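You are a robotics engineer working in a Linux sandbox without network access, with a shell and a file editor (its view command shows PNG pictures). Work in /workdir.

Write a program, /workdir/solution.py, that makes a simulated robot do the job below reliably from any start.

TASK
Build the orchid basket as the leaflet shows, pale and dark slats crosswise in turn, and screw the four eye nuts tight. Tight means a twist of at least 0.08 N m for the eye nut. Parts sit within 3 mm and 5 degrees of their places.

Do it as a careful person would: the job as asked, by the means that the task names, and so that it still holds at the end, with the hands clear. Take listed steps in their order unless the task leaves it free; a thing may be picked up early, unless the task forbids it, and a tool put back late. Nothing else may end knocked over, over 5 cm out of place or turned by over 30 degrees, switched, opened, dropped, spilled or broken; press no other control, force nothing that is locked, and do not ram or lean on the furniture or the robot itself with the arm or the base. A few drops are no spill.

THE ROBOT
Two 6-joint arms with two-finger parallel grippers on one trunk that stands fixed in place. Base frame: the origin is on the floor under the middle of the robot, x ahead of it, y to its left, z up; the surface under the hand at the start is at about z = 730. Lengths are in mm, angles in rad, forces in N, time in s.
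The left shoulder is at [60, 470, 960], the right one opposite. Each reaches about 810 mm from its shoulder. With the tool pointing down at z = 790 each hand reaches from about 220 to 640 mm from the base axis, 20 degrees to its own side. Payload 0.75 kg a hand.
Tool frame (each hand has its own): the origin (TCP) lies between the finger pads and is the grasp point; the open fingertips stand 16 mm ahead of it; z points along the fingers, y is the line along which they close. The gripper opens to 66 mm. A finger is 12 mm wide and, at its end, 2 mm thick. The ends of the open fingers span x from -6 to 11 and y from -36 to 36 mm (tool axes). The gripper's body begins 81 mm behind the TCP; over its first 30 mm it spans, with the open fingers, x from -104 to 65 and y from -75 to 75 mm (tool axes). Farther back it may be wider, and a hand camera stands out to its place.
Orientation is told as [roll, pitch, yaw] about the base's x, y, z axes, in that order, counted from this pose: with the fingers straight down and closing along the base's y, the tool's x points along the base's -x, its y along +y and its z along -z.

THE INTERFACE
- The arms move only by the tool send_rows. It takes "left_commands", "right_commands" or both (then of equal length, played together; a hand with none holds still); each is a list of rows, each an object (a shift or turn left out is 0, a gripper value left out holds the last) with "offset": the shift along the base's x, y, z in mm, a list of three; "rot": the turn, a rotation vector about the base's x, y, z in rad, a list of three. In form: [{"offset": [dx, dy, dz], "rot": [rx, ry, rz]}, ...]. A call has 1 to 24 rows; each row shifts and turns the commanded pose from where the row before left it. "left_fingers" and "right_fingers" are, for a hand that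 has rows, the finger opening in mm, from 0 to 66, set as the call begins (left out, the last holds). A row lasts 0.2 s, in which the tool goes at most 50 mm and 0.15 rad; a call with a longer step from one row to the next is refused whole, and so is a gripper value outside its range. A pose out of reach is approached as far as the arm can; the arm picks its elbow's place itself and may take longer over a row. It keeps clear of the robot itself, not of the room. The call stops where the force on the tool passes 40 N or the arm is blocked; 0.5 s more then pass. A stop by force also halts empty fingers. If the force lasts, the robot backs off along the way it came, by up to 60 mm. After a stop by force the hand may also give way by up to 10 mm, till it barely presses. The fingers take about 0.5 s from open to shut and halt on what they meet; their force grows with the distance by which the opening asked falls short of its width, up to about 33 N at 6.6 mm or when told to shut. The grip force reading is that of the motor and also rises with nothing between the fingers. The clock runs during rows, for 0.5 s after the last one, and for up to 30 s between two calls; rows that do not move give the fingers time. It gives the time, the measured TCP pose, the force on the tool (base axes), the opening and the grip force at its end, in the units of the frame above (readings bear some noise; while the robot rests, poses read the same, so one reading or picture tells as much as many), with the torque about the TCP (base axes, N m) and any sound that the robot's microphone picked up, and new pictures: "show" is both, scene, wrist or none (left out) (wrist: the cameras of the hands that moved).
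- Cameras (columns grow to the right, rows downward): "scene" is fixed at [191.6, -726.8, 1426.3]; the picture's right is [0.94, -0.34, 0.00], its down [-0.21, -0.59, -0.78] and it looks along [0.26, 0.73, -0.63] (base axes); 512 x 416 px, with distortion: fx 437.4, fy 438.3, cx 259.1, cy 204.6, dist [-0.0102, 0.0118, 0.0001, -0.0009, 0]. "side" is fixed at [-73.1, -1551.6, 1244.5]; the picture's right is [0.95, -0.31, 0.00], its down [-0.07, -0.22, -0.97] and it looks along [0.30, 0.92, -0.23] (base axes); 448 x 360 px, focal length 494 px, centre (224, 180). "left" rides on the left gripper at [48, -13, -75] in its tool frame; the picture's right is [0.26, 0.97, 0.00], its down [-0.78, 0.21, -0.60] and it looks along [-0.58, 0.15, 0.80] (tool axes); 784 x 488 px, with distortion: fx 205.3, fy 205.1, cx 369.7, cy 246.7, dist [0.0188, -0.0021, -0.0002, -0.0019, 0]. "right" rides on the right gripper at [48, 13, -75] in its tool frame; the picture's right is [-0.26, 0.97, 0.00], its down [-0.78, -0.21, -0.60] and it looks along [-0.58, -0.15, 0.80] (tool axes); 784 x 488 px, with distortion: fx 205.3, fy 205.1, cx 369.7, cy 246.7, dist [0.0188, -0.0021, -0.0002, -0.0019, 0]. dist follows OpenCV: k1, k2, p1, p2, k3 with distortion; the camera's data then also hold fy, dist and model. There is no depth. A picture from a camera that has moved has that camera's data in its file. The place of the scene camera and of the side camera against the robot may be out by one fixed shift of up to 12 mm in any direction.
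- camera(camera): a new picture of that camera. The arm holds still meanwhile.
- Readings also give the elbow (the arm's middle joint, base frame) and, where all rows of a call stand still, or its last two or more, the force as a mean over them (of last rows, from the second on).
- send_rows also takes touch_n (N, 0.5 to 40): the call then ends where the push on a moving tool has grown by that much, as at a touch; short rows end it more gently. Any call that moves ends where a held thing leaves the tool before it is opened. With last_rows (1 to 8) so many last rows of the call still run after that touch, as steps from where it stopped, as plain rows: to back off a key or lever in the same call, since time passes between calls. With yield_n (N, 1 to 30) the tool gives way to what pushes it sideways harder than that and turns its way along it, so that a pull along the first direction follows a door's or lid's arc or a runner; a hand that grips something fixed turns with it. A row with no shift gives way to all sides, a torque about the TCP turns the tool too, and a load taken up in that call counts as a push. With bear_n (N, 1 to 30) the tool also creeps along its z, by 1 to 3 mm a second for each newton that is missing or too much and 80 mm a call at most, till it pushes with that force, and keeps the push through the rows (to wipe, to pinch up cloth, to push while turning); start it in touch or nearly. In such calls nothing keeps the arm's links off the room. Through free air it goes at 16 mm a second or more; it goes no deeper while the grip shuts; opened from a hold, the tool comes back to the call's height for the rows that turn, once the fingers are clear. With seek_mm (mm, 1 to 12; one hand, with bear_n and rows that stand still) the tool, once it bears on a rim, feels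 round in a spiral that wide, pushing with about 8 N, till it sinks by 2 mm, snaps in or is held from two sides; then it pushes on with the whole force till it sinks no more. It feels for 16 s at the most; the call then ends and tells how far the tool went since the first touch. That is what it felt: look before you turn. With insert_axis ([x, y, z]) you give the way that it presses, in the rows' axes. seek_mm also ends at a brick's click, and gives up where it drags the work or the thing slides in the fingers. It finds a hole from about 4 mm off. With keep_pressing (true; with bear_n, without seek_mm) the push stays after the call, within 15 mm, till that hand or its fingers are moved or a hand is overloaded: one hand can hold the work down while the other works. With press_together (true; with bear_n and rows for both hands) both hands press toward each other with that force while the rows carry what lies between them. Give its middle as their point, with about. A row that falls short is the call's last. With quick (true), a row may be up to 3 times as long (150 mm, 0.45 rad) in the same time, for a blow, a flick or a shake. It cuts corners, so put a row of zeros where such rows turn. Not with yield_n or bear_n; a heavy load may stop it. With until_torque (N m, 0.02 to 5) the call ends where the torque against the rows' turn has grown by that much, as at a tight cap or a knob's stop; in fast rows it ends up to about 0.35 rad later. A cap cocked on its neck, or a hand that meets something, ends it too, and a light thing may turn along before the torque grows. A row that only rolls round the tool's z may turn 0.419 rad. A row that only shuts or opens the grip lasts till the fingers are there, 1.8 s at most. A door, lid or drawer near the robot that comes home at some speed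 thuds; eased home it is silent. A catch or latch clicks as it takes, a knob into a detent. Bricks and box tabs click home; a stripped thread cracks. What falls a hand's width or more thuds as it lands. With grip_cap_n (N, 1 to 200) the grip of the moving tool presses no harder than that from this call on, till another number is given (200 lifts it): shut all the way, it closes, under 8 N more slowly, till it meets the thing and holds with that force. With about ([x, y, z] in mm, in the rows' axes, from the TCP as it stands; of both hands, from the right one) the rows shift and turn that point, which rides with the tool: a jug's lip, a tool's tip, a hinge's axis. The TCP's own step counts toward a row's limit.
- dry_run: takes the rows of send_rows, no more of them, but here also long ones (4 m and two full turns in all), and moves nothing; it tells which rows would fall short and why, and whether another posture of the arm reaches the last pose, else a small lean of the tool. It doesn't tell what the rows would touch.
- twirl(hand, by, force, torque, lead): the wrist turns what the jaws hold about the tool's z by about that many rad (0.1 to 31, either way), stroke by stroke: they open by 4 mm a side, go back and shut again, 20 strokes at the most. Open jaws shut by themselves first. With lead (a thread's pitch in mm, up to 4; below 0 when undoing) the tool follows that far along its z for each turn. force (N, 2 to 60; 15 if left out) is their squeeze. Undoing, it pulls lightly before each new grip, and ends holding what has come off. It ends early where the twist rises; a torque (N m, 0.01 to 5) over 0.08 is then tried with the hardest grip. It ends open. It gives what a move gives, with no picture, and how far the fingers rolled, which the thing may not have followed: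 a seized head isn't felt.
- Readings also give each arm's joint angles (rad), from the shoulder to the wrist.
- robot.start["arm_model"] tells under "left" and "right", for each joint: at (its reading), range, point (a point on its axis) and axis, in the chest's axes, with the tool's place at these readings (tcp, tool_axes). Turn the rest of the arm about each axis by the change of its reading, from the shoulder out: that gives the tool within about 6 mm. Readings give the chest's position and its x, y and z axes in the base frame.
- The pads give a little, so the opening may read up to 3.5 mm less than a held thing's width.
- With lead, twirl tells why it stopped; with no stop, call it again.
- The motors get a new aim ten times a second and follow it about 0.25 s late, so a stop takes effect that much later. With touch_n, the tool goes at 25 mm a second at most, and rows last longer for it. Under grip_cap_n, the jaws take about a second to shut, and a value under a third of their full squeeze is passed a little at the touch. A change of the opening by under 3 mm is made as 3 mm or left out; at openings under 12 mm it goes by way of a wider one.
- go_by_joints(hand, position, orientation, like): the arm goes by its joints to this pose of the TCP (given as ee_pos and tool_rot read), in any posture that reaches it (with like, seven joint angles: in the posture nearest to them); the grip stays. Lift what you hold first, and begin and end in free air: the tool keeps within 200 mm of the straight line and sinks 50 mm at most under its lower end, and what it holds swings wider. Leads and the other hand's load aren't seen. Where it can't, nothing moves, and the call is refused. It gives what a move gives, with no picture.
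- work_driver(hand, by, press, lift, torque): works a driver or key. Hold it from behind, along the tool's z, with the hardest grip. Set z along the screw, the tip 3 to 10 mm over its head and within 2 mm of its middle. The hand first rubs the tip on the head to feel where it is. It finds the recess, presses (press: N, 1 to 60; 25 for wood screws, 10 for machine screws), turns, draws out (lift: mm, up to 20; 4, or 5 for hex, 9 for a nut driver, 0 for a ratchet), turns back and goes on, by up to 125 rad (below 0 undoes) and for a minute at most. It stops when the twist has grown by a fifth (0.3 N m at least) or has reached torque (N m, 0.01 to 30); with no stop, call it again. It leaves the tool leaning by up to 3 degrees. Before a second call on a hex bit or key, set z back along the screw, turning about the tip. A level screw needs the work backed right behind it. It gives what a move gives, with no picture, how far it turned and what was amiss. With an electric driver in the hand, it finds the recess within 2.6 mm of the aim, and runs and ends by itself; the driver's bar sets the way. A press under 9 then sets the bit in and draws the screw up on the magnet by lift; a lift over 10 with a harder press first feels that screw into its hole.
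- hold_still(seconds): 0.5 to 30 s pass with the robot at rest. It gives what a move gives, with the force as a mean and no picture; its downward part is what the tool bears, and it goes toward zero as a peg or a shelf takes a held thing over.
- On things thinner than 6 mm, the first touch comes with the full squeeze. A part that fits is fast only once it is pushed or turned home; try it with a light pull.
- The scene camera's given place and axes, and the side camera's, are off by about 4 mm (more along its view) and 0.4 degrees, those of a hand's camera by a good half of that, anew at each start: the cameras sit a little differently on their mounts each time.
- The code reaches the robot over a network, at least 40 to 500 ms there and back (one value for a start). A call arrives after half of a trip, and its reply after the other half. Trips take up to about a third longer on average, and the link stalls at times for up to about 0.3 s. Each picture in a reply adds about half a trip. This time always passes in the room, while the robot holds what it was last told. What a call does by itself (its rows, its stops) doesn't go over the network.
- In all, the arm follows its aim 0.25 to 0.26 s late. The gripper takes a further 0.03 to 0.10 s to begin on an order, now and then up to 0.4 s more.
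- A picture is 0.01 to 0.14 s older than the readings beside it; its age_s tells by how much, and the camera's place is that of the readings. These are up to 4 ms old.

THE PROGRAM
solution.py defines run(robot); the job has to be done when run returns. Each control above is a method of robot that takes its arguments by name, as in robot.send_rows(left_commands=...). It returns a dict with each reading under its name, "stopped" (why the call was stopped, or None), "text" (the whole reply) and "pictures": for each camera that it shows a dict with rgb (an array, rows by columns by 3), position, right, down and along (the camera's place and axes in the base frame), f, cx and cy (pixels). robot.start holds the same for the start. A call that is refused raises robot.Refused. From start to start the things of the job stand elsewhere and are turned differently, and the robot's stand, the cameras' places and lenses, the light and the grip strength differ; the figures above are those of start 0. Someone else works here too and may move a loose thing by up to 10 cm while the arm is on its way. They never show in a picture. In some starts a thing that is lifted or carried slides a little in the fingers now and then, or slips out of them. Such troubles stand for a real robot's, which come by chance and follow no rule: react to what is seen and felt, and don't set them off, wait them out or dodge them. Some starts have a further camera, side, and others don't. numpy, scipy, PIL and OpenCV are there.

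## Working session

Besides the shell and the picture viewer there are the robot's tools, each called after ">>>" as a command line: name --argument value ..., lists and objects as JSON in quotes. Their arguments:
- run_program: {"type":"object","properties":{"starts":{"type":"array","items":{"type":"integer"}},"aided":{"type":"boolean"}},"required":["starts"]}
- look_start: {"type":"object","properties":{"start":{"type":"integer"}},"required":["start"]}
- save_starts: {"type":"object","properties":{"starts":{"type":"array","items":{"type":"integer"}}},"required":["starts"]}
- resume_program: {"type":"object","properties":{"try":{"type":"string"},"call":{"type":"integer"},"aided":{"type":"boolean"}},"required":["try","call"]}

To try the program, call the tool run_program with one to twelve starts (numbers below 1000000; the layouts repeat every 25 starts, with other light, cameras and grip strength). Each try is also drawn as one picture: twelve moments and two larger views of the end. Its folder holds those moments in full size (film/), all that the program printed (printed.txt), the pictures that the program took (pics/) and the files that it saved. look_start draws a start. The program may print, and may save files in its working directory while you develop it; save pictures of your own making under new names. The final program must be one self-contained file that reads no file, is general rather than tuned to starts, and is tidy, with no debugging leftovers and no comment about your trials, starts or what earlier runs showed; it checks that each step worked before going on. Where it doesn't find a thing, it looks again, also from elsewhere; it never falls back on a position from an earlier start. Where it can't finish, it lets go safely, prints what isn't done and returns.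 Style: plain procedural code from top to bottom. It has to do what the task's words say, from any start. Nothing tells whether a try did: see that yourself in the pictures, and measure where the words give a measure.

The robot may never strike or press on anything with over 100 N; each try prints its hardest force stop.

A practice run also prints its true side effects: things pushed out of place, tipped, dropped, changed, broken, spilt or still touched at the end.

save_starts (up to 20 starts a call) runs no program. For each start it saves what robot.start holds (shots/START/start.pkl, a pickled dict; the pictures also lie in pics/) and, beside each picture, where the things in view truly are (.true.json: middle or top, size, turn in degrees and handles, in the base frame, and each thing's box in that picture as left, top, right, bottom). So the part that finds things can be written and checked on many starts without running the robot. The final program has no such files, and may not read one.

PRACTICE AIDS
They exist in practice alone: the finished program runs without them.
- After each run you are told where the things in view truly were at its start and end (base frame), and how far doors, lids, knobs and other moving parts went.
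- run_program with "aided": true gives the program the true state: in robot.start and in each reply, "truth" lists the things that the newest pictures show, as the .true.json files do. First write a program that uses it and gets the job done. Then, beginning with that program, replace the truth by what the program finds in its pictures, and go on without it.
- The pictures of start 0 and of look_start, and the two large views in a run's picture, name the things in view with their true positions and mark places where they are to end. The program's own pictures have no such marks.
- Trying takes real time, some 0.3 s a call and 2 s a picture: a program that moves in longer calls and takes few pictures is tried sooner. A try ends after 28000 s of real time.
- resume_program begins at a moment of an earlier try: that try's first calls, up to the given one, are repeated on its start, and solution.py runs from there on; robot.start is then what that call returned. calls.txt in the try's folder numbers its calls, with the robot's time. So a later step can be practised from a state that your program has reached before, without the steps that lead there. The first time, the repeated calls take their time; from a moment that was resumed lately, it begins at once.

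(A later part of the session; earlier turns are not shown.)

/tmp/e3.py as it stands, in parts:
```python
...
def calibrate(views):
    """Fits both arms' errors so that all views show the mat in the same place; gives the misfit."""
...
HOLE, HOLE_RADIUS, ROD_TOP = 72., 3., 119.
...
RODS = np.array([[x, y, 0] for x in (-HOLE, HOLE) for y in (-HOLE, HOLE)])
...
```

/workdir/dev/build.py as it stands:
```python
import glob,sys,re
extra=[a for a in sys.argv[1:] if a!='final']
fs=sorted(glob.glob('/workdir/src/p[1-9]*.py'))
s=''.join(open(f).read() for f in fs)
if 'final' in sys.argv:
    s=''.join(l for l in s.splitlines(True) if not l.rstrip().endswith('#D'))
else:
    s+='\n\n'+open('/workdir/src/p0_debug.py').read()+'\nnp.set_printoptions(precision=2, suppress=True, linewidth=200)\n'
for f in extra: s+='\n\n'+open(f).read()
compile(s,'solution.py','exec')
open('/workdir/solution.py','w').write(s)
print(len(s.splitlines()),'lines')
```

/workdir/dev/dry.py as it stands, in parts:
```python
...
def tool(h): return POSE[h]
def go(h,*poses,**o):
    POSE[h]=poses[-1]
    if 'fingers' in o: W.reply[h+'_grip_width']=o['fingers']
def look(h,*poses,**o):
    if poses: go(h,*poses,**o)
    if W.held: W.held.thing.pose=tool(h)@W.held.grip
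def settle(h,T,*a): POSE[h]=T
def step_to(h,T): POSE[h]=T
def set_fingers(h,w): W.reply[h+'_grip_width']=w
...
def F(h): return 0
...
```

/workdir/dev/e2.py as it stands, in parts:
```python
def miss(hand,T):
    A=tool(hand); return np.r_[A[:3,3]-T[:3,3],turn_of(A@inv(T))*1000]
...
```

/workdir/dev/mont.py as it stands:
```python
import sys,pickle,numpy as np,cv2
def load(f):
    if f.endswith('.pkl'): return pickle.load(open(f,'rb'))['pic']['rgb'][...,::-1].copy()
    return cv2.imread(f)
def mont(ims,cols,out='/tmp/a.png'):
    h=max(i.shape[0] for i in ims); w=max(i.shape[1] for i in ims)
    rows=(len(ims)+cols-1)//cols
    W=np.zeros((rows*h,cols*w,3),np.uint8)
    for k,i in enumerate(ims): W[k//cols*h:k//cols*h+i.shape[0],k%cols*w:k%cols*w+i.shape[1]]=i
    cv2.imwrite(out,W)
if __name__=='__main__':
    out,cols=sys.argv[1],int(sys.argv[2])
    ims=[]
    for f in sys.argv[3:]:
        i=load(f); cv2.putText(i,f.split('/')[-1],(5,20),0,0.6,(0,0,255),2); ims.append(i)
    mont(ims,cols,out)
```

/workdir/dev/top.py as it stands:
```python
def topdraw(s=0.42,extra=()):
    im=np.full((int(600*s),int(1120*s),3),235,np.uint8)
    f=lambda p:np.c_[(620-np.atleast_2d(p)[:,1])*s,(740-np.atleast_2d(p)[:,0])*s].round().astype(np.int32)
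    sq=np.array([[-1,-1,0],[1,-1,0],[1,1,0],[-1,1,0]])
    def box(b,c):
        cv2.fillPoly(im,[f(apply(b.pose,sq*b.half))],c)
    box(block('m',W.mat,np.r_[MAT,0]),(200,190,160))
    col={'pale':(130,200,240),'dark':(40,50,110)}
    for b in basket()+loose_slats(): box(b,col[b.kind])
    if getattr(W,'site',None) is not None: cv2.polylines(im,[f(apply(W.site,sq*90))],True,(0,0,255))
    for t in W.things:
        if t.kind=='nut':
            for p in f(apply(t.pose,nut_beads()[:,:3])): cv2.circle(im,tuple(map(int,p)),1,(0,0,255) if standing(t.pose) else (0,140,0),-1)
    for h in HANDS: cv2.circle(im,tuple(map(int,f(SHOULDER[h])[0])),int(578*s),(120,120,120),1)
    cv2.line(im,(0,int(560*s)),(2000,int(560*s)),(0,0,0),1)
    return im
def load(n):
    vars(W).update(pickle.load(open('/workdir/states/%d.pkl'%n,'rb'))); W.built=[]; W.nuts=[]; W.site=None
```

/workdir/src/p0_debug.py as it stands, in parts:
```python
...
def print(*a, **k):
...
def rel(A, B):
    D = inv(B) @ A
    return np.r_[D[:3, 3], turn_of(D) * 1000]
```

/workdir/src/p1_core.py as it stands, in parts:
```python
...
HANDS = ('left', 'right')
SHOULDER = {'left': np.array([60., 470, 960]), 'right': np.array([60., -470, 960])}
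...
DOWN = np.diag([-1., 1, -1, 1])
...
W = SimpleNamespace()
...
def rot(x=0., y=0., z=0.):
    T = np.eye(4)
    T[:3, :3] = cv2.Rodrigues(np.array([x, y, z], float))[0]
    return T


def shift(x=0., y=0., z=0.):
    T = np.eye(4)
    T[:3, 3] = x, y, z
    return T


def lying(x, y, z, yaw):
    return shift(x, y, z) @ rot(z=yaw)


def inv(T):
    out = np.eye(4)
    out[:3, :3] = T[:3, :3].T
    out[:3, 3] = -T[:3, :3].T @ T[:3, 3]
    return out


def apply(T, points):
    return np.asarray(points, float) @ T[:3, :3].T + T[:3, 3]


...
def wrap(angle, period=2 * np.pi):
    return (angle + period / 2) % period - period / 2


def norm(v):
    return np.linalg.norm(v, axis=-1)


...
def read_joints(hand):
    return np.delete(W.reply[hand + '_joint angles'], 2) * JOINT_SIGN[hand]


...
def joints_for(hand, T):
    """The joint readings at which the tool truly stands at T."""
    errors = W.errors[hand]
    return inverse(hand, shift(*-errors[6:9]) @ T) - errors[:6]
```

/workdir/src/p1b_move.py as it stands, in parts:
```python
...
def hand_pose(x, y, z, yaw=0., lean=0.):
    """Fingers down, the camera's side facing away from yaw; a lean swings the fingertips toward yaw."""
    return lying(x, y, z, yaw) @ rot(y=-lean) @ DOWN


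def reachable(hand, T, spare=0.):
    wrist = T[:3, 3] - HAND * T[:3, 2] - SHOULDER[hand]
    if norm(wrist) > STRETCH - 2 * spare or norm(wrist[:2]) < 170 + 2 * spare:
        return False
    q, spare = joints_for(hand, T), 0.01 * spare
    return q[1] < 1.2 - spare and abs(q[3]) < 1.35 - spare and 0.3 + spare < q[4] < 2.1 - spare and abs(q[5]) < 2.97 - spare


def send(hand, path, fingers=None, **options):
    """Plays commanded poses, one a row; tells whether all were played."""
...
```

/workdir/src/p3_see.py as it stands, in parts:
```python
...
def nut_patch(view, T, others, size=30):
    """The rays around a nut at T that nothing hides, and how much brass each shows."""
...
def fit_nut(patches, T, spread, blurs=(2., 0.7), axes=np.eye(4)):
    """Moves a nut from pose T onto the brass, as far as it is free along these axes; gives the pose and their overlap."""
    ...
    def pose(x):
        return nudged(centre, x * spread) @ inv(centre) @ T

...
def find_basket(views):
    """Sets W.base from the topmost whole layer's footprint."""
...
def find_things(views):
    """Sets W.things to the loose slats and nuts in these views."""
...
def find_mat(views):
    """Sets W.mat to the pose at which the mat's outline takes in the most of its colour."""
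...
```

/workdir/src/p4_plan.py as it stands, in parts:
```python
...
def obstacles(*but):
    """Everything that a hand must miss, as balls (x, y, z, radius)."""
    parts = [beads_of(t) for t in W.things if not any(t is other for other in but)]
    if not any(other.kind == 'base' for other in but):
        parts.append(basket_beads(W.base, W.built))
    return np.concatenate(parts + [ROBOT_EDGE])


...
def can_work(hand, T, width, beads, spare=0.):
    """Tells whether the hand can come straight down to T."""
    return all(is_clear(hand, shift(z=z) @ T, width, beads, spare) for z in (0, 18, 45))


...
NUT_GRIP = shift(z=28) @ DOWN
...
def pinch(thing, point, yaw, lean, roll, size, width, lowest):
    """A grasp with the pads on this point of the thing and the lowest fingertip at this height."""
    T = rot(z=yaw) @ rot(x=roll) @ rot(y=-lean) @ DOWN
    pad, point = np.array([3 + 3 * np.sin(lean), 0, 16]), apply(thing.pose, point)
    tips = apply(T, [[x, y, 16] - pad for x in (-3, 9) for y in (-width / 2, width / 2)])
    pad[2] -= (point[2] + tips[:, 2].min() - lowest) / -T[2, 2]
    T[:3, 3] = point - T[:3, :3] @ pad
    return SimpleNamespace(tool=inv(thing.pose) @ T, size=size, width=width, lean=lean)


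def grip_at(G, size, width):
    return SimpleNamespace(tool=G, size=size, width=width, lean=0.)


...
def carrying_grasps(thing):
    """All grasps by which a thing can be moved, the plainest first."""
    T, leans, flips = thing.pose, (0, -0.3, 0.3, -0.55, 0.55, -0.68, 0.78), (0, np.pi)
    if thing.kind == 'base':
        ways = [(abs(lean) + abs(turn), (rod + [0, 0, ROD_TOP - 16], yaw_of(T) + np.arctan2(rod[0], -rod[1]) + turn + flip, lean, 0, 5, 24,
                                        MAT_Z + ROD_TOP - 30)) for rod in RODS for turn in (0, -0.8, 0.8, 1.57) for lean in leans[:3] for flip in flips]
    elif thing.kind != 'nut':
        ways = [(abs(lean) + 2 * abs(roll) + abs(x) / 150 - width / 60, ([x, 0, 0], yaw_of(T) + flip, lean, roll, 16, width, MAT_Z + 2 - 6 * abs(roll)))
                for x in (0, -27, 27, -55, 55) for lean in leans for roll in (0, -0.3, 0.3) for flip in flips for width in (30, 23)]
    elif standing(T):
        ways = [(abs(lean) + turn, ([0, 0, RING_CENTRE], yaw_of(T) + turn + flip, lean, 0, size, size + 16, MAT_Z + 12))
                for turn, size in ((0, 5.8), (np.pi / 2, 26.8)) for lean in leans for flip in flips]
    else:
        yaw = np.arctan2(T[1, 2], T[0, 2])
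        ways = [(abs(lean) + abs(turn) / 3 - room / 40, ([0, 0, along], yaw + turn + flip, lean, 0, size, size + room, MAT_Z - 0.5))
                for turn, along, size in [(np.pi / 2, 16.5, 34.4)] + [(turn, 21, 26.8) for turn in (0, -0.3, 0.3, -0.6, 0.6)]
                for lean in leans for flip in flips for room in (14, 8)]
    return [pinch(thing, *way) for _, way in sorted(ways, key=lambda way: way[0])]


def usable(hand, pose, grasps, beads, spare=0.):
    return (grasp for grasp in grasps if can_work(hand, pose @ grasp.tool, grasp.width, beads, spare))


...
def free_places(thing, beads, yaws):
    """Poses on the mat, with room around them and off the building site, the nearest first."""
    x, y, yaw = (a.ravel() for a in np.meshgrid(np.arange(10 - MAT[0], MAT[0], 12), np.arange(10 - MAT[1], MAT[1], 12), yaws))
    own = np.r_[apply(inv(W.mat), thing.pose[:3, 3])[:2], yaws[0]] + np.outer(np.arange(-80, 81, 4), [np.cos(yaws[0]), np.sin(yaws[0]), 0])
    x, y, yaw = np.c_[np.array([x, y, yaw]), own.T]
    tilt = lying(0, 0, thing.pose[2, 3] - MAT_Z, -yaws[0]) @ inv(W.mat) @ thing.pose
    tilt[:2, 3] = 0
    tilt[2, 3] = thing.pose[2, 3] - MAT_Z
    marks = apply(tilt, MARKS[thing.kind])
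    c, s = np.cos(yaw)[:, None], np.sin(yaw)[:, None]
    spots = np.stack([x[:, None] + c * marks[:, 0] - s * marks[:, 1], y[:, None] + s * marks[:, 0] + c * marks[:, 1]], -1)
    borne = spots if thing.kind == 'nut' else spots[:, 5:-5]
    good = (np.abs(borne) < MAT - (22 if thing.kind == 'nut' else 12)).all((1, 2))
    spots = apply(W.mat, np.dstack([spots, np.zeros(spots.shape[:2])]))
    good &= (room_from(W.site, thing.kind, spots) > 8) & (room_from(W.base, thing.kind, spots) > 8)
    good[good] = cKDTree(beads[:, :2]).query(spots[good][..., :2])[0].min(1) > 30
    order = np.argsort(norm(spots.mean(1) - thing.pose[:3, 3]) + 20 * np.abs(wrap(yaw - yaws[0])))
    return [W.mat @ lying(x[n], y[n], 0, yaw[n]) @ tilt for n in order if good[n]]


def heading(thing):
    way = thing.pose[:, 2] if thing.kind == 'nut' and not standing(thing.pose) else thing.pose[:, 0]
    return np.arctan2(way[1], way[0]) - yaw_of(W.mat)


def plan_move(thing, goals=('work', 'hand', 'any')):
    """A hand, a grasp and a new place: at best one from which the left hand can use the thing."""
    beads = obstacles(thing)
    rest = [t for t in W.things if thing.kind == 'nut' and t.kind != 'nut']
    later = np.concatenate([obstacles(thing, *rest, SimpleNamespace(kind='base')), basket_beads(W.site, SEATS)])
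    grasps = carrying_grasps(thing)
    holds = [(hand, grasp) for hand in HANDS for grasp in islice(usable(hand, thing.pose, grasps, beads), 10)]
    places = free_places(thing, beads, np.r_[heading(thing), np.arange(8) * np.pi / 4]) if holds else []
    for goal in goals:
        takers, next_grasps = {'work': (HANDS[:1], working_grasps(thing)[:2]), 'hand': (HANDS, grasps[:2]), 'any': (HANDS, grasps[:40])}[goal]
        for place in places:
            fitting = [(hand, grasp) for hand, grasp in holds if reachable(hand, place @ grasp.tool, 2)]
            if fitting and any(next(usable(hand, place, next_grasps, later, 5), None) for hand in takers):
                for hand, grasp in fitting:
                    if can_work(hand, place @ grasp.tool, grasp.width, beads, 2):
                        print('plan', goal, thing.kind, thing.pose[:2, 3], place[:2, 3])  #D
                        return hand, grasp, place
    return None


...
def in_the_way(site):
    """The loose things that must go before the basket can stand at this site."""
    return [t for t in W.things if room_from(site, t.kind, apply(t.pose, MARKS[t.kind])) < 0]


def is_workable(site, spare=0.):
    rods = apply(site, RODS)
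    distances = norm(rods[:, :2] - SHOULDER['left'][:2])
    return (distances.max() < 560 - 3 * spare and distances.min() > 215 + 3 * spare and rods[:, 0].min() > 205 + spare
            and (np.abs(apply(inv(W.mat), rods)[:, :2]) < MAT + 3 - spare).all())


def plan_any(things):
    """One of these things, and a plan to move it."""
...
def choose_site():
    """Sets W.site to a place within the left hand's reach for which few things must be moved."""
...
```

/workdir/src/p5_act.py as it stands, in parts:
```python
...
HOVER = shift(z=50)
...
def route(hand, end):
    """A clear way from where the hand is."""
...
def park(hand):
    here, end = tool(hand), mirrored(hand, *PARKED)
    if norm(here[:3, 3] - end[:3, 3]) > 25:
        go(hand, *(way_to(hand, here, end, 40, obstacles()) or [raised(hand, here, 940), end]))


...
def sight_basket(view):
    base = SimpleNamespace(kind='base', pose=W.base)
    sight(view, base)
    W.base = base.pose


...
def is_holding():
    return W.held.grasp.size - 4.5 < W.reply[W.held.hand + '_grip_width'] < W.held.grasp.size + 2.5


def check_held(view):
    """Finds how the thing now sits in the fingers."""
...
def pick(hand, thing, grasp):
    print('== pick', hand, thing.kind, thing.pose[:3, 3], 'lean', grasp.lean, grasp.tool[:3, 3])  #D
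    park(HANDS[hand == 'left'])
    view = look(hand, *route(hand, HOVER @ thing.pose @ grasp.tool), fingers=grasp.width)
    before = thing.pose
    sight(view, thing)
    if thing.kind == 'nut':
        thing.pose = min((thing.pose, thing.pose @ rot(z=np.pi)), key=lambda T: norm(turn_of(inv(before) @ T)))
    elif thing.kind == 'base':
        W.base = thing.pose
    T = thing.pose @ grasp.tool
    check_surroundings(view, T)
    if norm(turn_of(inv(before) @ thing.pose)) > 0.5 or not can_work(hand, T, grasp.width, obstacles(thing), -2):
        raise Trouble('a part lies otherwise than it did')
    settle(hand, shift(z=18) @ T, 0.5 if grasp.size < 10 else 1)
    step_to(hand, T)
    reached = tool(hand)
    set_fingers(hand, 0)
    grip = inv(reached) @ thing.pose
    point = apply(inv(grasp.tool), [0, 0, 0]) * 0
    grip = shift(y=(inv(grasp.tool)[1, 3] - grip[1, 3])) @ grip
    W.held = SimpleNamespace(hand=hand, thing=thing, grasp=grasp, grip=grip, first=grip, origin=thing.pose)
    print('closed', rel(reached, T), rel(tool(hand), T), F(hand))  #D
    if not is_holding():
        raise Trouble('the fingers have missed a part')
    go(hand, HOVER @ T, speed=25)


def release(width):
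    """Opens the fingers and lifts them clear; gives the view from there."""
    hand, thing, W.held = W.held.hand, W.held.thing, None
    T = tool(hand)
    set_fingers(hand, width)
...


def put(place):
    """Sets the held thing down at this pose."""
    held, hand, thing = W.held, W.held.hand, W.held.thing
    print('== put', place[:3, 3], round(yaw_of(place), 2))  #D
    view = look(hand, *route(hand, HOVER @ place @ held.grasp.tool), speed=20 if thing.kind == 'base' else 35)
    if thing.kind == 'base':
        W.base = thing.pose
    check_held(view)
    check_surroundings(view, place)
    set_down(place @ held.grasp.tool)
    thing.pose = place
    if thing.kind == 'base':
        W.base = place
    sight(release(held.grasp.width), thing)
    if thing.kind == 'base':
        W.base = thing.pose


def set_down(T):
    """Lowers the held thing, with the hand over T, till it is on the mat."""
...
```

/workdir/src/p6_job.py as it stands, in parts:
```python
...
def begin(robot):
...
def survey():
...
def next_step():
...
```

View /tmp/a.png

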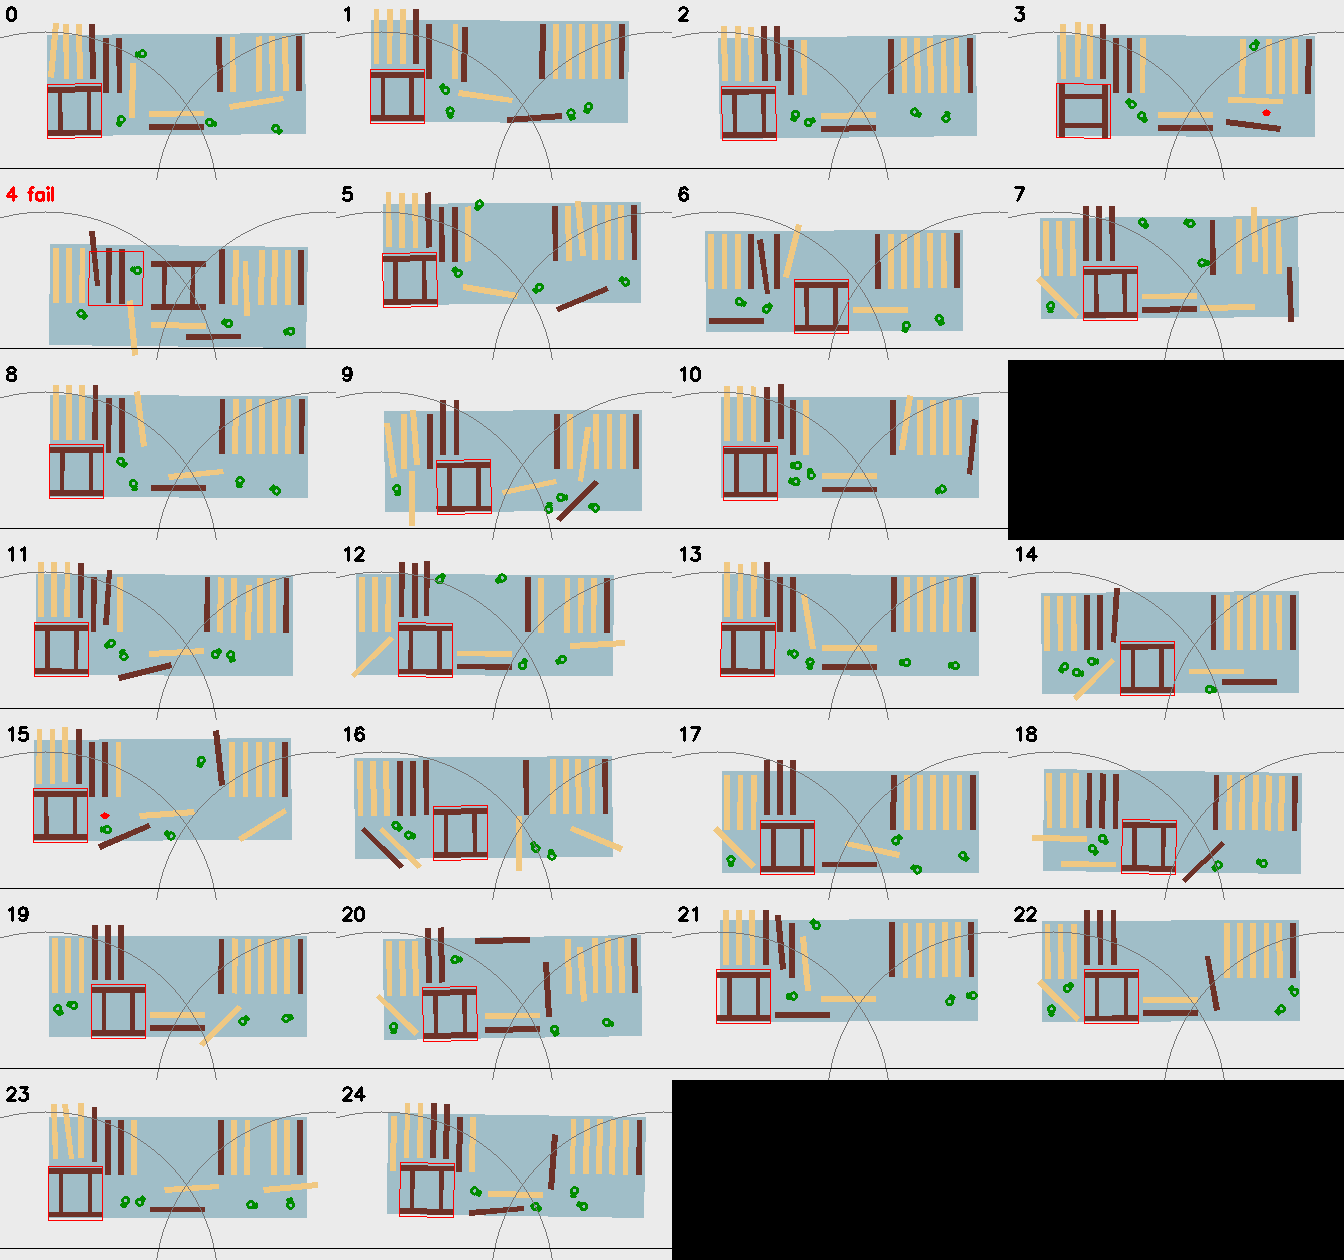

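```bash
cd /workdir; export OMP_NUM_THREADS=1 OPENBLAS_NUM_THREADS=1; timeout 200 python3 /tmp/dryv.py 4 | grep -E "^plan|FAIL|site" | head -n 40
```

```text
site [292.34 193.51] 4
plan work pale [248.06 179.84] [262.85 402.87]
plan work dark [421.83 259.39] [489.11 256.15]
site [291.95 160.51] 4
plan work pale [248.06 179.84] [262.85 402.87]
plan work dark [421.83 259.39] [489.11 256.15]
site [291.29 105.51] 3
plan work pale [248.06 179.84] [262.85 402.87]
plan work dark [421.43 215.36] [464.68 220.44]
site [292.74 226.5 ] 6
plan work pale [422.45 347.66] [450.45 347.44]
plan work pale [248.06 179.84] [262.85 402.87]
plan work dark [421.83 259.39] [489.11 256.15]
plan work dark [480.23 306.05] [489.68 304.15]
plan work nut [283.39 336.77] [286.42 366.59]
site [322.21 182.15] 5
plan work pale [248.06 179.84] [262.85 402.87]
site [321.81 149.15] 5
plan work pale [248.06 179.84] [262.85 402.87]
plan work nut [445.61 182.32] [345.55 293.87]
site [364.45 368.65] 6
site [322.87 237.14] 7
plan work pale [422.45 347.66] [275.14 426.73]
plan work nut [283.39 336.77] [286.56 378.59]
plan hand pale [248.06 179.84] [478.26 352.29]
site [353.92 324.78] 7
site [321.42 116.15] 5
plan work pale [248.06 179.84] [262.85 402.87]
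plan work dark [421.83 259.39] [477.11 256.29]
plan work dark [421.43 215.36] [285.41 282.6 ]
plan work nut [445.61 182.32] [476.1 172.3]
site [372.34 192.55] 5
plan work pale [248.06 179.84] [262.85 402.87]
site [351.94 159.79] 5
plan work pale [248.06 179.84] [262.85 402.87]
site [394.58 379.29] 6
plan work nut [283.39 336.77] [225.13 259.32]
site [333.26 270.02] 8
plan work pale [422.45 347.66] [263.14 426.87]
plan any pale [422.76 391.57] [490.69 388.14]
```

```bash
cd /workdir && python3 - <<'EOF'
p='src/p4_plan.py'; s=open(p).read()
s=s.replace("""    good[good] = cKDTree(beads[:, :2]).query(spots[good][..., :2])[0].min(1) > 30
    order = np.argsort(norm(spots.mean(1) - thing.pose[:3, 3]) + 20 * np.abs(wrap(yaw - yaws[0])))
    return [W.mat @ lying(x[n], y[n], 0, yaw[n]) @ tilt for n in order if good[n]]
""","""    room = np.zeros(len(good))
    room[good] = cKDTree(beads[:, :2]).query(spots[good][..., :2])[0].min(1)
    order = np.argsort(norm(spots.mean(1) - thing.pose[:3, 3]) + 20 * np.abs(wrap(yaw - yaws[0])) - 15 * np.minimum(room, 34))
    return [W.mat @ lying(x[n], y[n], 0, yaw[n]) @ tilt for n in order if room[n] > 23]
""")
open(p,'w').write(s)
EOF
export OMP_NUM_THREADS=1 OPENBLAS_NUM_THREADS=1; timeout 270 python3 dev/dry.py $(seq 0 11) > /tmp/o1 & timeout 270 python3 dev/dry.py $(seq 12 24) > /tmp/o2; wait; cat /tmp/o1 /tmp/o2 | sed 's/ L[pd]\*/ */g' | cut -c1-50
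```

```text
0 40 11s 1s Lp Lp Lp Ld Ln Lb * * * * * * * Rp * *
1 41 8s 1s Lp Lp Lp Ld Ln Lb * * * * * * Lp * Rp-0
2 42 11s 2s Lp Lp Lp Ld Ld Ln Lb * * * * * * * Rp 
3 40 12s 1s Lp Lp Ld Ld Ln Lb * * * * * * * Rp * *
FAIL Trouble('the mat has no room for the basket')
4 0 57s 
5 42 12s 1s Lp Lp Lp Ld Ln Lb * * * * * * * Rp-0.3
6 38 10s 0s Lp Ld Lb * * * * * * * Rp * * * Rp * R
7 40 10s 1s Lp Ld Ld Ld Ln Lb * * * * * * * Lp-0.3
8 40 12s 0s Lp Lp Lp Ld Lb * * * * * * * Rp * * * 
9 41 15s 2s Lp Ld Ld Rn+0.6 Rd Lb * * * * * * * Rp
10 40 13s 1s Lp Lp Lp Ld Ld Ln Lb * * * * * * * Rp
11 39 9s 1s Lp Lp Lp Ld Ln Lb * * * * * * * Rp * *
12 41 8s 1s Lp Ld Ld Ld Lb * * * * * * * Lp-0.3 * 
13 43 11s 1s Lp Ld Ld Ld Ln Lb * * * * * * * Rp * 
14 38 9s 1s Lp Lp Ld Ln Lb * * * * * * * Rp * * * 
15 40 9s 0s Lp Lp Lp Ld Ln Lb * * * * * * * Rp * *
16 38 7s 0s Lp Lp Ld Lb * * * * * * * Rp-0.3 * * *
17 41 10s 1s Lp Ld Ld Ld Rn+0.6 Ln Lb * * * * * * 
18 39 9s 1s Lp Lp Ld Ln Lb * * * * * * * Rp * * * 
19 40 10s 0s Lp Ld Ld Ld Lb * * * * * * * Rp * * *
20 41 10s 1s Lp Ld Ld Ln Ln Lb * * * * * * * Rp * 
21 41 12s 0s Lp Lp Lp Ld Ln Lb * * * * * * * Rp * 
22 41 12s 3s Lp Lp Lp Ld Ln Ln Lb * * * * * * * Rp
23 41 12s 0s Lp Lp Lp Ld Lb * * * * * * * Rp * * *
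24 41 11s 1s Lp Lp Ld Ld Ln Lb * * * * * * * Rp * 
```

```bash
cd /workdir && cat > /tmp/t2.py <<'EOF'
exec(open('/workdir/dev/env.py').read()); exec(open('/workdir/dev/top.py').read())
load(4); W.held=None; W.site=W.mat@shift(-65,165); print(W.site[:2,3],W.base[:2,3],W.mat[:2,3])
for k in range(4):
    m=plan_any(in_the_way(W.site))
    if not m: break
    m[0].pose=m[1][2]
for t in in_the_way(W.site):
    b=obstacles(t); print(t.kind,t.pose[:2,3],[len(list(usable(h,t.pose,carrying_grasps(t),b))) for h in HANDS],len(free_places(t,b,np.r_[heading(t),np.arange(8)*np.pi/4])))
cv2.imwrite('/tmp/a.png',topdraw(0.7))
EOF
python3 /tmp/t2.py
```

```text
[292.34 193.51] [390.04  26.42] [355.36  27.74]
plan work pale [248.06 179.84] [263.   414.87]
plan work dark [421.83 259.39] [489.11 256.15]
pale [257.03  27.94] [0, 0] 56
dark [421.43 215.36] [175, 0] 47
```

View /tmp/a.png

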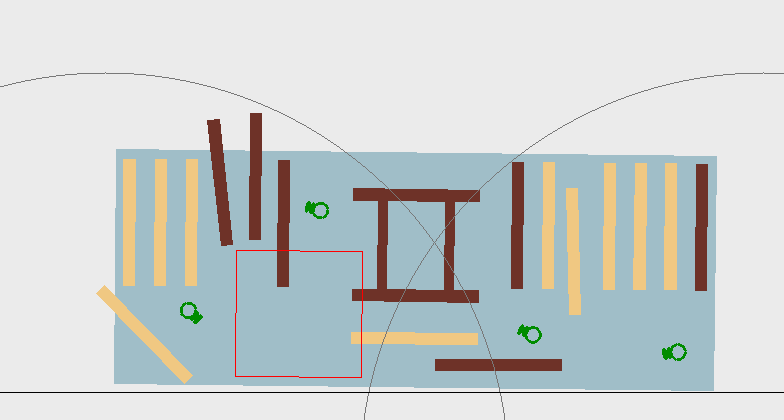

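```bash
cd /workdir && python3 - <<'EOF'
p='src/p4_plan.py'; s=open(p).read()
s=s.replace('''    """A grasp with the pads on this point of the thing and the lowest fingertip at this height."""
    T = rot(z=yaw) @ rot(x=roll) @ rot(y=-lean) @ DOWN
    pad, point = np.array([3 + 3 * np.sin(lean), 0, 16]), apply(thing.pose, point)
''','''    """A grasp with the pads on this point of the thing and the lowest fingertip at this height.

    Its tool is where the hand comes to, its hold where the hand is once the pads have squared the thing."""
    T = rot(z=yaw) @ rot(x=roll) @ rot(y=-lean) @ DOWN
    pad, point = np.array([3 + 3 * np.sin(lean), 0, 16]), apply(thing.pose, point)
''')
s=s.replace('''    return SimpleNamespace(tool=inv(thing.pose) @ T, size=size, width=width, lean=lean)
''','''    square = shift(*point) @ rot(z=yaw) @ rot(x=-roll) @ rot(z=-yaw) @ shift(*-point) @ T
    return SimpleNamespace(tool=inv(thing.pose) @ T, hold=inv(thing.pose) @ square, size=size, width=width, lean=lean)
''')
s=s.replace("SimpleNamespace(tool=G, size","SimpleNamespace(tool=G, hold=G, size")
s=s.replace("for roll in (0, -0.3, 0.3) for","for roll in (0, -0.15, 0.15, -0.3, 0.3, -0.48, 0.48) for")
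s=s.replace("MAT - (22 if thing.kind == 'nut' else 12)","MAT - (22 if thing.kind == 'nut' else 5)")
s=s.replace("reachable(hand, place @ grasp.tool, 2)","reachable(hand, place @ grasp.hold, 2)").replace("can_work(hand, place @ grasp.tool, grasp.width, beads, 2)","can_work(hand, place @ grasp.hold, grasp.width, beads, 2)")
open(p,'w').write(s)
p='src/p5_act.py'; s=open(p).read()
s=s.replace('''    reached = tool(hand)
    set_fingers(hand, 0)
    grip = inv(reached) @ thing.pose
    point = apply(inv(grasp.tool), [0, 0, 0]) * 0
    grip = shift(y=(inv(grasp.tool)[1, 3] - grip[1, 3])) @ grip
''','''    miss = apply(inv(tool(hand)), T[:3, 3])
    set_fingers(hand, 0)
    grip = shift(miss[0], 0, miss[2]) @ inv(grasp.hold)
''').replace("print('closed', rel(reached, T), ","print('closed', miss, ")
s=s.replace("place @ held.grasp.tool","place @ held.grasp.hold")
s+='''

def screw_on(nut, grasp):
    """Sets a standing nut on a bare rod and turns it, half a turn at a time, till it is tight."""
    n = max(set(range(4)) - set(W.nuts), key=lambda n: norm(apply(W.base, RODS[n]) - SHOULDER['left']))
    pick('left', nut, grasp)
    print('== screw', n)  #D
    held = W.held

    def rod_top():
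        return apply(W.base, RODS[n] + [0, 0, ROD_TOP])

    def over(height, roll):
        T = hand_pose(*rod_top() + [0, 0, height + NUT_GRIP[2, 3]])
        T = T @ rot(z=roll - joints_for('left', T)[5])
        return shift(*rod_top() + [0, 0, height] - apply(T, held.grip[:3, 3])) @ T

    def report(tag):  #D
        print(tag, apply(tool('left'), held.grip[:3, 3]) - rod_top(), read_joints('left')[5], F('left'), W.reply['stopped'])  #D

    view = look('left', *route('left', over(25, -2.6) @ shift(x=-12)), speed=35)
    check_held(view)
    sight_basket(view)
    settle('left', over(4, -2.6), 0.4, [held.grip[:3, 3]])
    step_to('left', over(-2.5, -2.6))
    report('on')  #D
    for stroke in range(26):
        angle = 5.2 if stroke == 0 else np.pi
        done = not send('left', [W.command['left'] @ rot(z=angle * k / 16) for k in range(1, 17)], until_torque=0.15)
        report('turned')  #D
        set_fingers('left', 38)
        if done:
            break
        send('left', [W.command['left'] @ rot(z=-np.pi * k / 8) for k in range(1, 9)])
        if stroke % 3 == 0:
            view = look('left')
            T = tool('left') @ held.grip
            T, met = fit_nut([nut_patch(view, T, [])], T, np.array([.5, .5, 4, .05, .05, .3]))
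            print('nut at', T[:3, 3] - rod_top(), T[:3, 2], met)  #D
        set_fingers('left', 0)
    view = release(38)
    W.things = [t for t in W.things if t is not nut]
    W.nuts.append(n)
'''
open(p,'w').write(s)
p='src/p6_job.py'; s=open(p).read()
s+='''

def let_go():
    """Sets down what a hand still holds, where it came from."""
    held = W.held
    if held and is_holding():
        go(held.hand, *route(held.hand, HOVER @ held.origin @ held.grasp.tool))
        set_down(held.origin @ held.grasp.tool)
        release(held.grasp.width)
    W.held = None


def run(robot):
    begin(robot)
    views = survey()
    calibrate(views)
    for attempt in range(4):
        try:
            if attempt:
                let_go()
                for hand in HANDS:
                    park(hand)
                views = survey()
            find_mat(views)
            find_basket(views)
            find_things(views)
            if not W.built and not is_workable(W.base):
                choose_site()
            while len(W.nuts) < 4:
                next_step()
            break
        except Trouble as trouble:
            print('TROUBLE', trouble, W.calls)  #D
    for hand in HANDS:
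        park(hand)
    print('Done', len(W.built), W.nuts, attempt)
'''
open(p,'w').write(s)
EOF
export OMP_NUM_THREADS=1 OPENBLAS_NUM_THREADS=1; timeout 270 python3 dev/dry.py 4 0 | cut -c1-300; python3 dev/build.py
```

```text
FAIL Trouble('there is no clear way') ('left', array([277.93, 182.66, 807.  ]), array([-0.92,  0.33,  2.06,  0.01,  0.78, -0.98]), array([284.46, 435.83, 807.  ]), array([-0.14,  0.01,  2.56,  0.01,  0.59, -0.88])) 
4 3 4s 4s Lp Lp
0 40 13s 1s Lp Lp Lp Ld Ln Lb Lp* Lp* Lp* Lp* Ld* Ld* Lp* Rp Lp* Ld* Ld* Rp Lp* Rp Lp* Ld-0.6 Ld* Rd Ld* Rp Lp* Rp Lp* Ln-0.7 Ln Ln-0.7 Ln Ln-0.3 Ln-0.7 Ln Rn Ln+0.8 Ln
1459 lines
```

>>> run_program --starts '[0,6,8]'

```text
start 0: the program ran to its end; ended at 1299 s after 636 calls; force stops 0; side effects: basket slat on the floor; picture: runs/016_start0/film.png
truly, at the start (base frame, mm): basket base middle [490.0, 30.0, 798.0], turned -90.0 degrees; pale slat middle [435.0, 176.0, 746.0], turned 179.0 degrees; pale slat middle [391.0, -237.0, 746.0], turned 99.0 degrees; pale slat middle [520.0, 351.0, 746.0], turned 0.0 degrees; pale slat middle [357.0, 30.0, 746.0], turned -90.0 degrees; dark slat middle [520.0, -115.0, 746.0], turned 0.0 degrees; dark slat middle [520.0, 307.0, 746.0], turned 0.0 degrees; pale slat middle [520.0, -159.0, 746.0], turned 0.0 degrees; pale slat middle [520.0, 395.0, 746.0], turned 0.0 degrees; dark slat middle [313.0, 30.0, 746.0], turned -90.0 degrees; dark slat middle [520.0, 263.0, 746.0], turned 0.0 degrees; pale slat middle [520.0, -291.0, 746.0], turned 0.0 degrees; pale slat middle [428.0, 434.0, 746.0], turned -6.0 degrees; dark slat middle [520.0, 219.0, 746.0], turned 0.0 degrees; dark slat middle [520.0, -379.0, 746.0], turned 0.0 degrees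; pale slat middle [520.0, -247.0, 746.0], turned 0.0 degrees
truly, at the end (base frame, mm): basket base middle [339.0, 379.0, 798.0], turned -81.0 degrees; pale slat middle [335.0, 403.0, 760.0], turned -172.0 degrees; pale slat middle [328.0, 450.0, 788.0], turned -171.0 degrees; pale slat middle [350.0, 308.0, 760.0], turned 9.0 degrees; pale slat middle [342.0, 356.0, 760.0], turned 9.0 degrees; dark slat middle [520.0, -115.0, 746.0], turned 0.0 degrees; dark slat middle [267.0, 368.0, 802.0], turned -81.0 degrees; pale slat middle [57.0, 436.0, 8.0], turned -108.0 degrees; pale slat middle [328.0, 450.0, 760.0], turned 8.0 degrees; dark slat middle [410.0, 389.0, 774.0], turned -82.0 degrees; dark slat middle [410.0, 390.0, 802.0], turned -81.0 degrees; pale slat middle [328.0, 451.0, 816.0], turned 9.0 degrees; pale slat middle [350.0, 309.0, 788.0], turned 8.0 degrees; dark slat middle [268.0, 368.0, 774.0], turned -82.0 degrees; dark slat middle [520.0, -379.0, 746.0], turned 0.0 degrees; pale slat middle [349.0, 307.0, 816.0], turned 9.0 degrees
Done 12 [] 3

start 6: the program ran to its end; ended at 1319 s after 680 calls; force stops 0; side effects: basket nut is still touched; picture: runs/016_start6/film.png
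truly, at the start (base frame, mm): basket base middle [440.0, 80.0, 798.0], turned -90.0 degrees; pale slat middle [504.0, 217.0, 746.0], turned -14.0 degrees; pale slat middle [470.0, -153.0, 746.0], turned 0.0 degrees; pale slat middle [470.0, 401.0, 746.0], turned 0.0 degrees; pale slat middle [307.0, 80.0, 746.0], turned -90.0 degrees; dark slat middle [470.0, -65.0, 746.0], turned 0.0 degrees; dark slat middle [470.0, 357.0, 746.0], turned 0.0 degrees; pale slat middle [470.0, -109.0, 746.0], turned 0.0 degrees; pale slat middle [470.0, 445.0, 746.0], turned 0.0 degrees; dark slat middle [263.0, 80.0, 746.0], turned -90.0 degrees; dark slat middle [452.0, 314.0, 746.0], turned -173.0 degrees; pale slat middle [470.0, -241.0, 746.0], turned 0.0 degrees; pale slat middle [470.0, 489.0, 746.0], turned 0.0 degrees; dark slat middle [470.0, 269.0, 746.0], turned 0.0 degrees; dark slat middle [470.0, -329.0, 746.0], turned 0.0 degrees; pale slat middle [470.0, -197.0, 746.0], turned 0.0 degrees
truly, at the end (base frame, mm): basket base middle [311.0, 157.0, 798.0], turned -90.0 degrees; pale slat middle [311.0, 181.0, 760.0], turned 0.0 degrees; pale slat middle [311.0, 85.0, 816.0], turned 0.0 degrees; pale slat middle [312.0, 85.0, 760.0], turned 0.0 degrees; pale slat middle [311.0, 134.0, 760.0], turned 0.0 degrees; dark slat middle [383.0, 157.0, 830.0], turned -90.0 degrees; dark slat middle [239.0, 157.0, 802.0], turned -90.0 degrees; pale slat middle [310.0, 230.0, 788.0], turned 0.0 degrees; pale slat middle [310.0, 229.0, 760.0], turned 0.0 degrees; dark slat middle [382.0, 157.0, 802.0], turned -90.0 degrees; dark slat middle [239.0, 157.0, 774.0], turned 90.0 degrees; pale slat middle [311.0, 85.0, 844.0], turned 0.0 degrees; pale slat middle [311.0,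 85.0, 788.0], turned 0.0 degrees; dark slat middle [383.0, 157.0, 774.0], turned -90.0 degrees; dark slat middle [239.0, 157.0, 830.0], turned -90.0 degrees; pale slat middle [310.0, 229.0, 816.0], turned 0.0 degrees
Done 16 [] 3

start 8: the program ran to its end; ended at 1928 s after 894 calls; force stops 0; side effects: basket nut on the floor; picture: runs/016_start8/film.png
truly, at the start (base frame, mm): basket base middle [490.0, 30.0, 798.0], turned -90.0 degrees; pale slat middle [543.0, 157.0, 746.0], turned -172.0 degrees; pale slat middle [520.0, -203.0, 746.0], turned 0.0 degrees; pale slat middle [520.0, 351.0, 746.0], turned 0.0 degrees; pale slat middle [360.0, -28.0, 746.0], turned -84.0 degrees; dark slat middle [520.0, -115.0, 746.0], turned 0.0 degrees; dark slat middle [520.0, 307.0, 746.0], turned 0.0 degrees; pale slat middle [520.0, -159.0, 746.0], turned 0.0 degrees; pale slat middle [520.0, 395.0, 746.0], turned 0.0 degrees; dark slat middle [313.0, 30.0, 746.0], turned -90.0 degrees; dark slat middle [520.0, 263.0, 746.0], turned 0.0 degrees; pale slat middle [520.0, -291.0, 746.0], turned 0.0 degrees; pale slat middle [520.0, 439.0, 746.0], turned 0.0 degrees; dark slat middle [520.0, 219.0, 746.0], turned 0.0 degrees; dark slat middle [520.0, -379.0, 746.0], turned 0.0 degrees; pale slat middle [520.0, -247.0, 746.0], turned 0.0 degrees
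truly, at the end (base frame, mm): basket base middle [368.0, 188.0, 798.0], turned -90.0 degrees; pale slat middle [367.0, 212.0, 760.0], turned -179.0 degrees; pale slat middle [368.0, 116.0, 819.0], turned 0.0 degrees; pale slat middle [369.0, 115.0, 762.0], turned 0.0 degrees; pale slat middle [368.0, 164.0, 760.0], turned 1.0 degrees; dark slat middle [439.0, 188.0, 831.0], turned -89.0 degrees; dark slat middle [296.0, 187.0, 803.0], turned -89.0 degrees; pale slat middle [367.0, 259.0, 788.0], turned 1.0 degrees; pale slat middle [367.0, 260.0, 760.0], turned 1.0 degrees; dark slat middle [440.0, 188.0, 775.0], turned -89.0 degrees; dark slat middle [440.0, 188.0, 803.0], turned 91.0 degrees; pale slat middle [368.0, 116.0, 847.0], turned 0.0 degrees; pale slat middle [368.0, 116.0, 791.0], turned 1.0 degrees; dark slat middle [296.0, 187.0, 775.0], turned -90.0 degrees; dark slat middle [295.0, 187.0, 831.0], turned -89.0 degrees; pale slat middle [367.0, 260.0, 816.0], turned 0.0 degrees
Done 16 [0] 3
```

View /workdir/runs/016_start8/film.png

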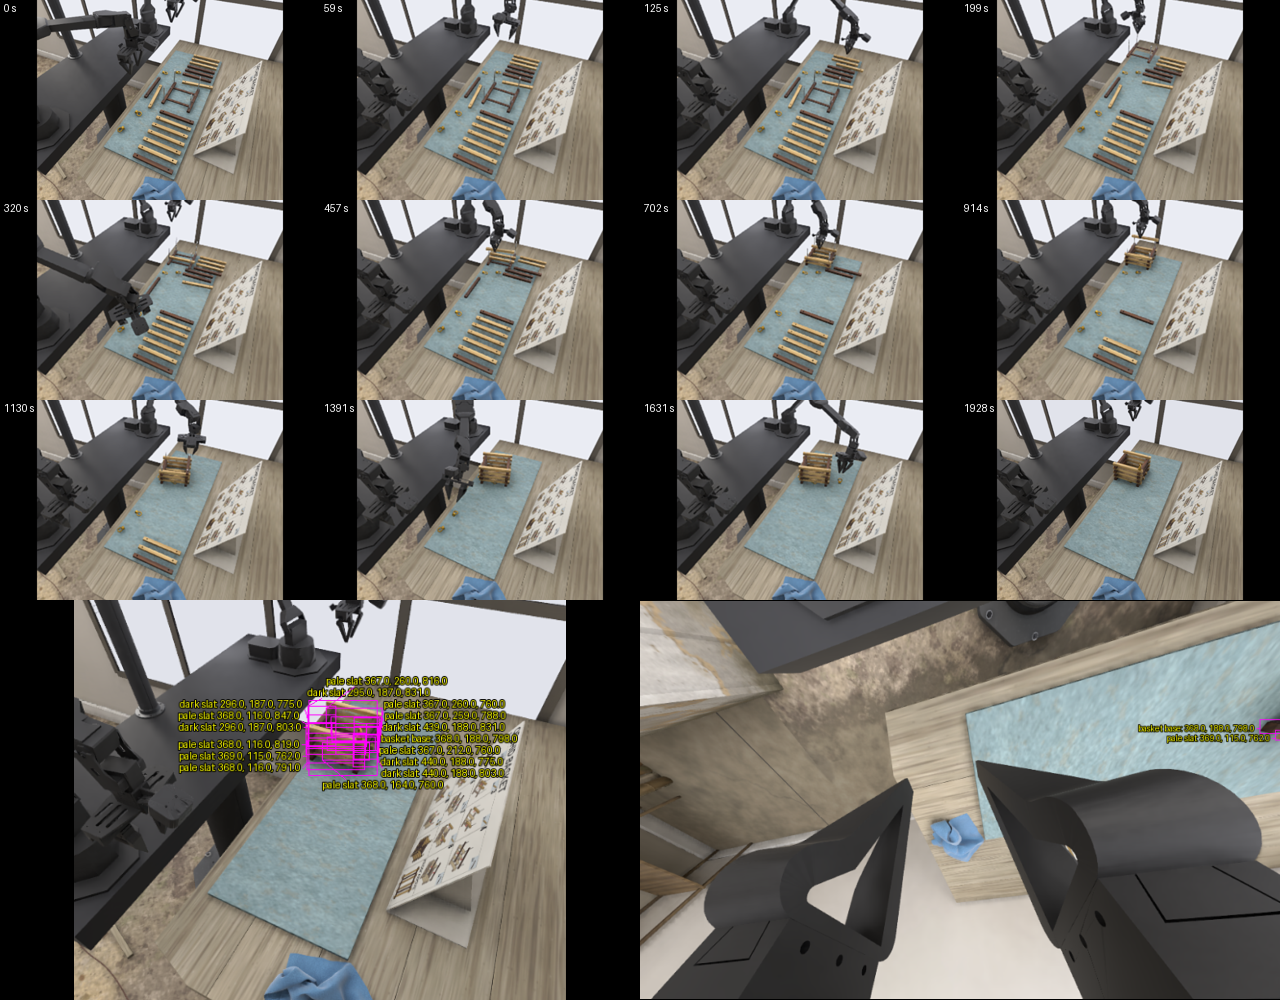

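```bash
cd /workdir; for s in 0 6 8; do echo "--- $s"; grep -E "TROUBLE|STOP|refused" -B3 runs/016_start$s/log.txt | grep -v "^  go\|settle" | cut -c1-220; done
```

```text
--- 0
[v018 call 38 t=125 cpu=24]
sight pale [428.47 438.89 745.88] [ 0.04 -0.12 -0.06 -2.98  0.7  -1.18] 1.0
strange 668
TROUBLE something has been moved 38
--
[v099 call 410 t=764 cpu=55]
TROUBLE a part has slipped out 410
--
sight dark [ 527.58 -109.42  745.27] [ 0.26  0.16 -0.5  -2.32 -1.99  3.67] 1.0
strange 0
TROUBLE the hand is held off its place 607
--
sight dark [ 527.85 -109.57  744.94] [ 0.48  0.17 -0.78 -0.94 -0.05  4.08] 1.0
strange 0
TROUBLE the hand is held off its place 634
--- 6
closed [ 0.1  -1.09  2.87] [ 0.7   3.08 -3.17 -4.82  3.06  6.61] (array([-4.9,  6.6,  8.4]), array([ 0.39,  0.11, -0.02]), 16.2, 26.0)
STOP 260 stopped in row 5 (left hand): the held thing left the tool; the commanded pose is now the measured one
TROUBLE the hand met something 260
--
closed [-0.43  0.01 -0.51] [ 0.52 -0.32  1.61 -2.43  3.96 -7.1 ] (array([-1.9, -1.2,  4.8]), array([-0.01,  0.02, -0.01]), 0.0, 20.8)
TROUBLE the fingers have missed a part 442
--
closed [-0.19  0.25 -0.01] [ 0.28 -0.29  0.91  1.82  2.51  0.74] (array([-0.6,  0.3,  6.1]), array([0.01, 0.04, 0.03]), 9.6, 26.3)
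TROUBLE the fingers have missed a part 633
--
closed [-0.86  0.69  0.18] [ 1.07 -0.61  1.12 -2.64 -1.63  3.37] (array([-2.5,  1.6,  8.7]), array([-0.03, -0.3 , -0.05]), 9.0, 25.6)
TROUBLE the fingers have missed a part 679
--- 8
  fits [0.97 1.  ]
held pale [  0.44   0.18   2.41   1.37 -13.68  -6.31] 0.97 (array([-0.4, -0.7,  3.1]), array([-0.03, -0.02,  0.02]), 14.9, 20.8)
sight base [373.04 370.45 739.87] [ 3.19 -7.42  0.34 -5.06  1.19 53.27] 0.23
TROUBLE a part is not where it was 128
--
  fits [0.75 0.84]
held pale [ -0.7    1.15  -4.54   2.05 161.61   6.91] 0.75 (array([-7.4,  3. , -2.2]), array([ 0.  , -0.44, -0.07]), 14.9, 21.4)
sight base [361.65 359.24 739.81] [ 6.43  1.96  0.2   5.67 -0.34 56.43] 0.07
TROUBLE a part is not where it was 465
--
closed [ 0.03 -0.28 -0.09] [ 0.05  0.19  1.2   4.61  6.23 -0.38] (array([2.2, 0.2, 7.5]), array([ 0.02,  0.24, -0.03]), 9.3, 21.1)
TROUBLE the fingers have missed a part 700
--
turned [-2.18 -0.48 -6.  ] 2.595 (array([-12.7,  10. ,  -1.5]), array([-0.22, -0.18,  0.04]), 0.0, 16.5) None
[v199 call 893 t=1924 cpu=109]
TROUBLE no part of the kind needed can be taken 893
```

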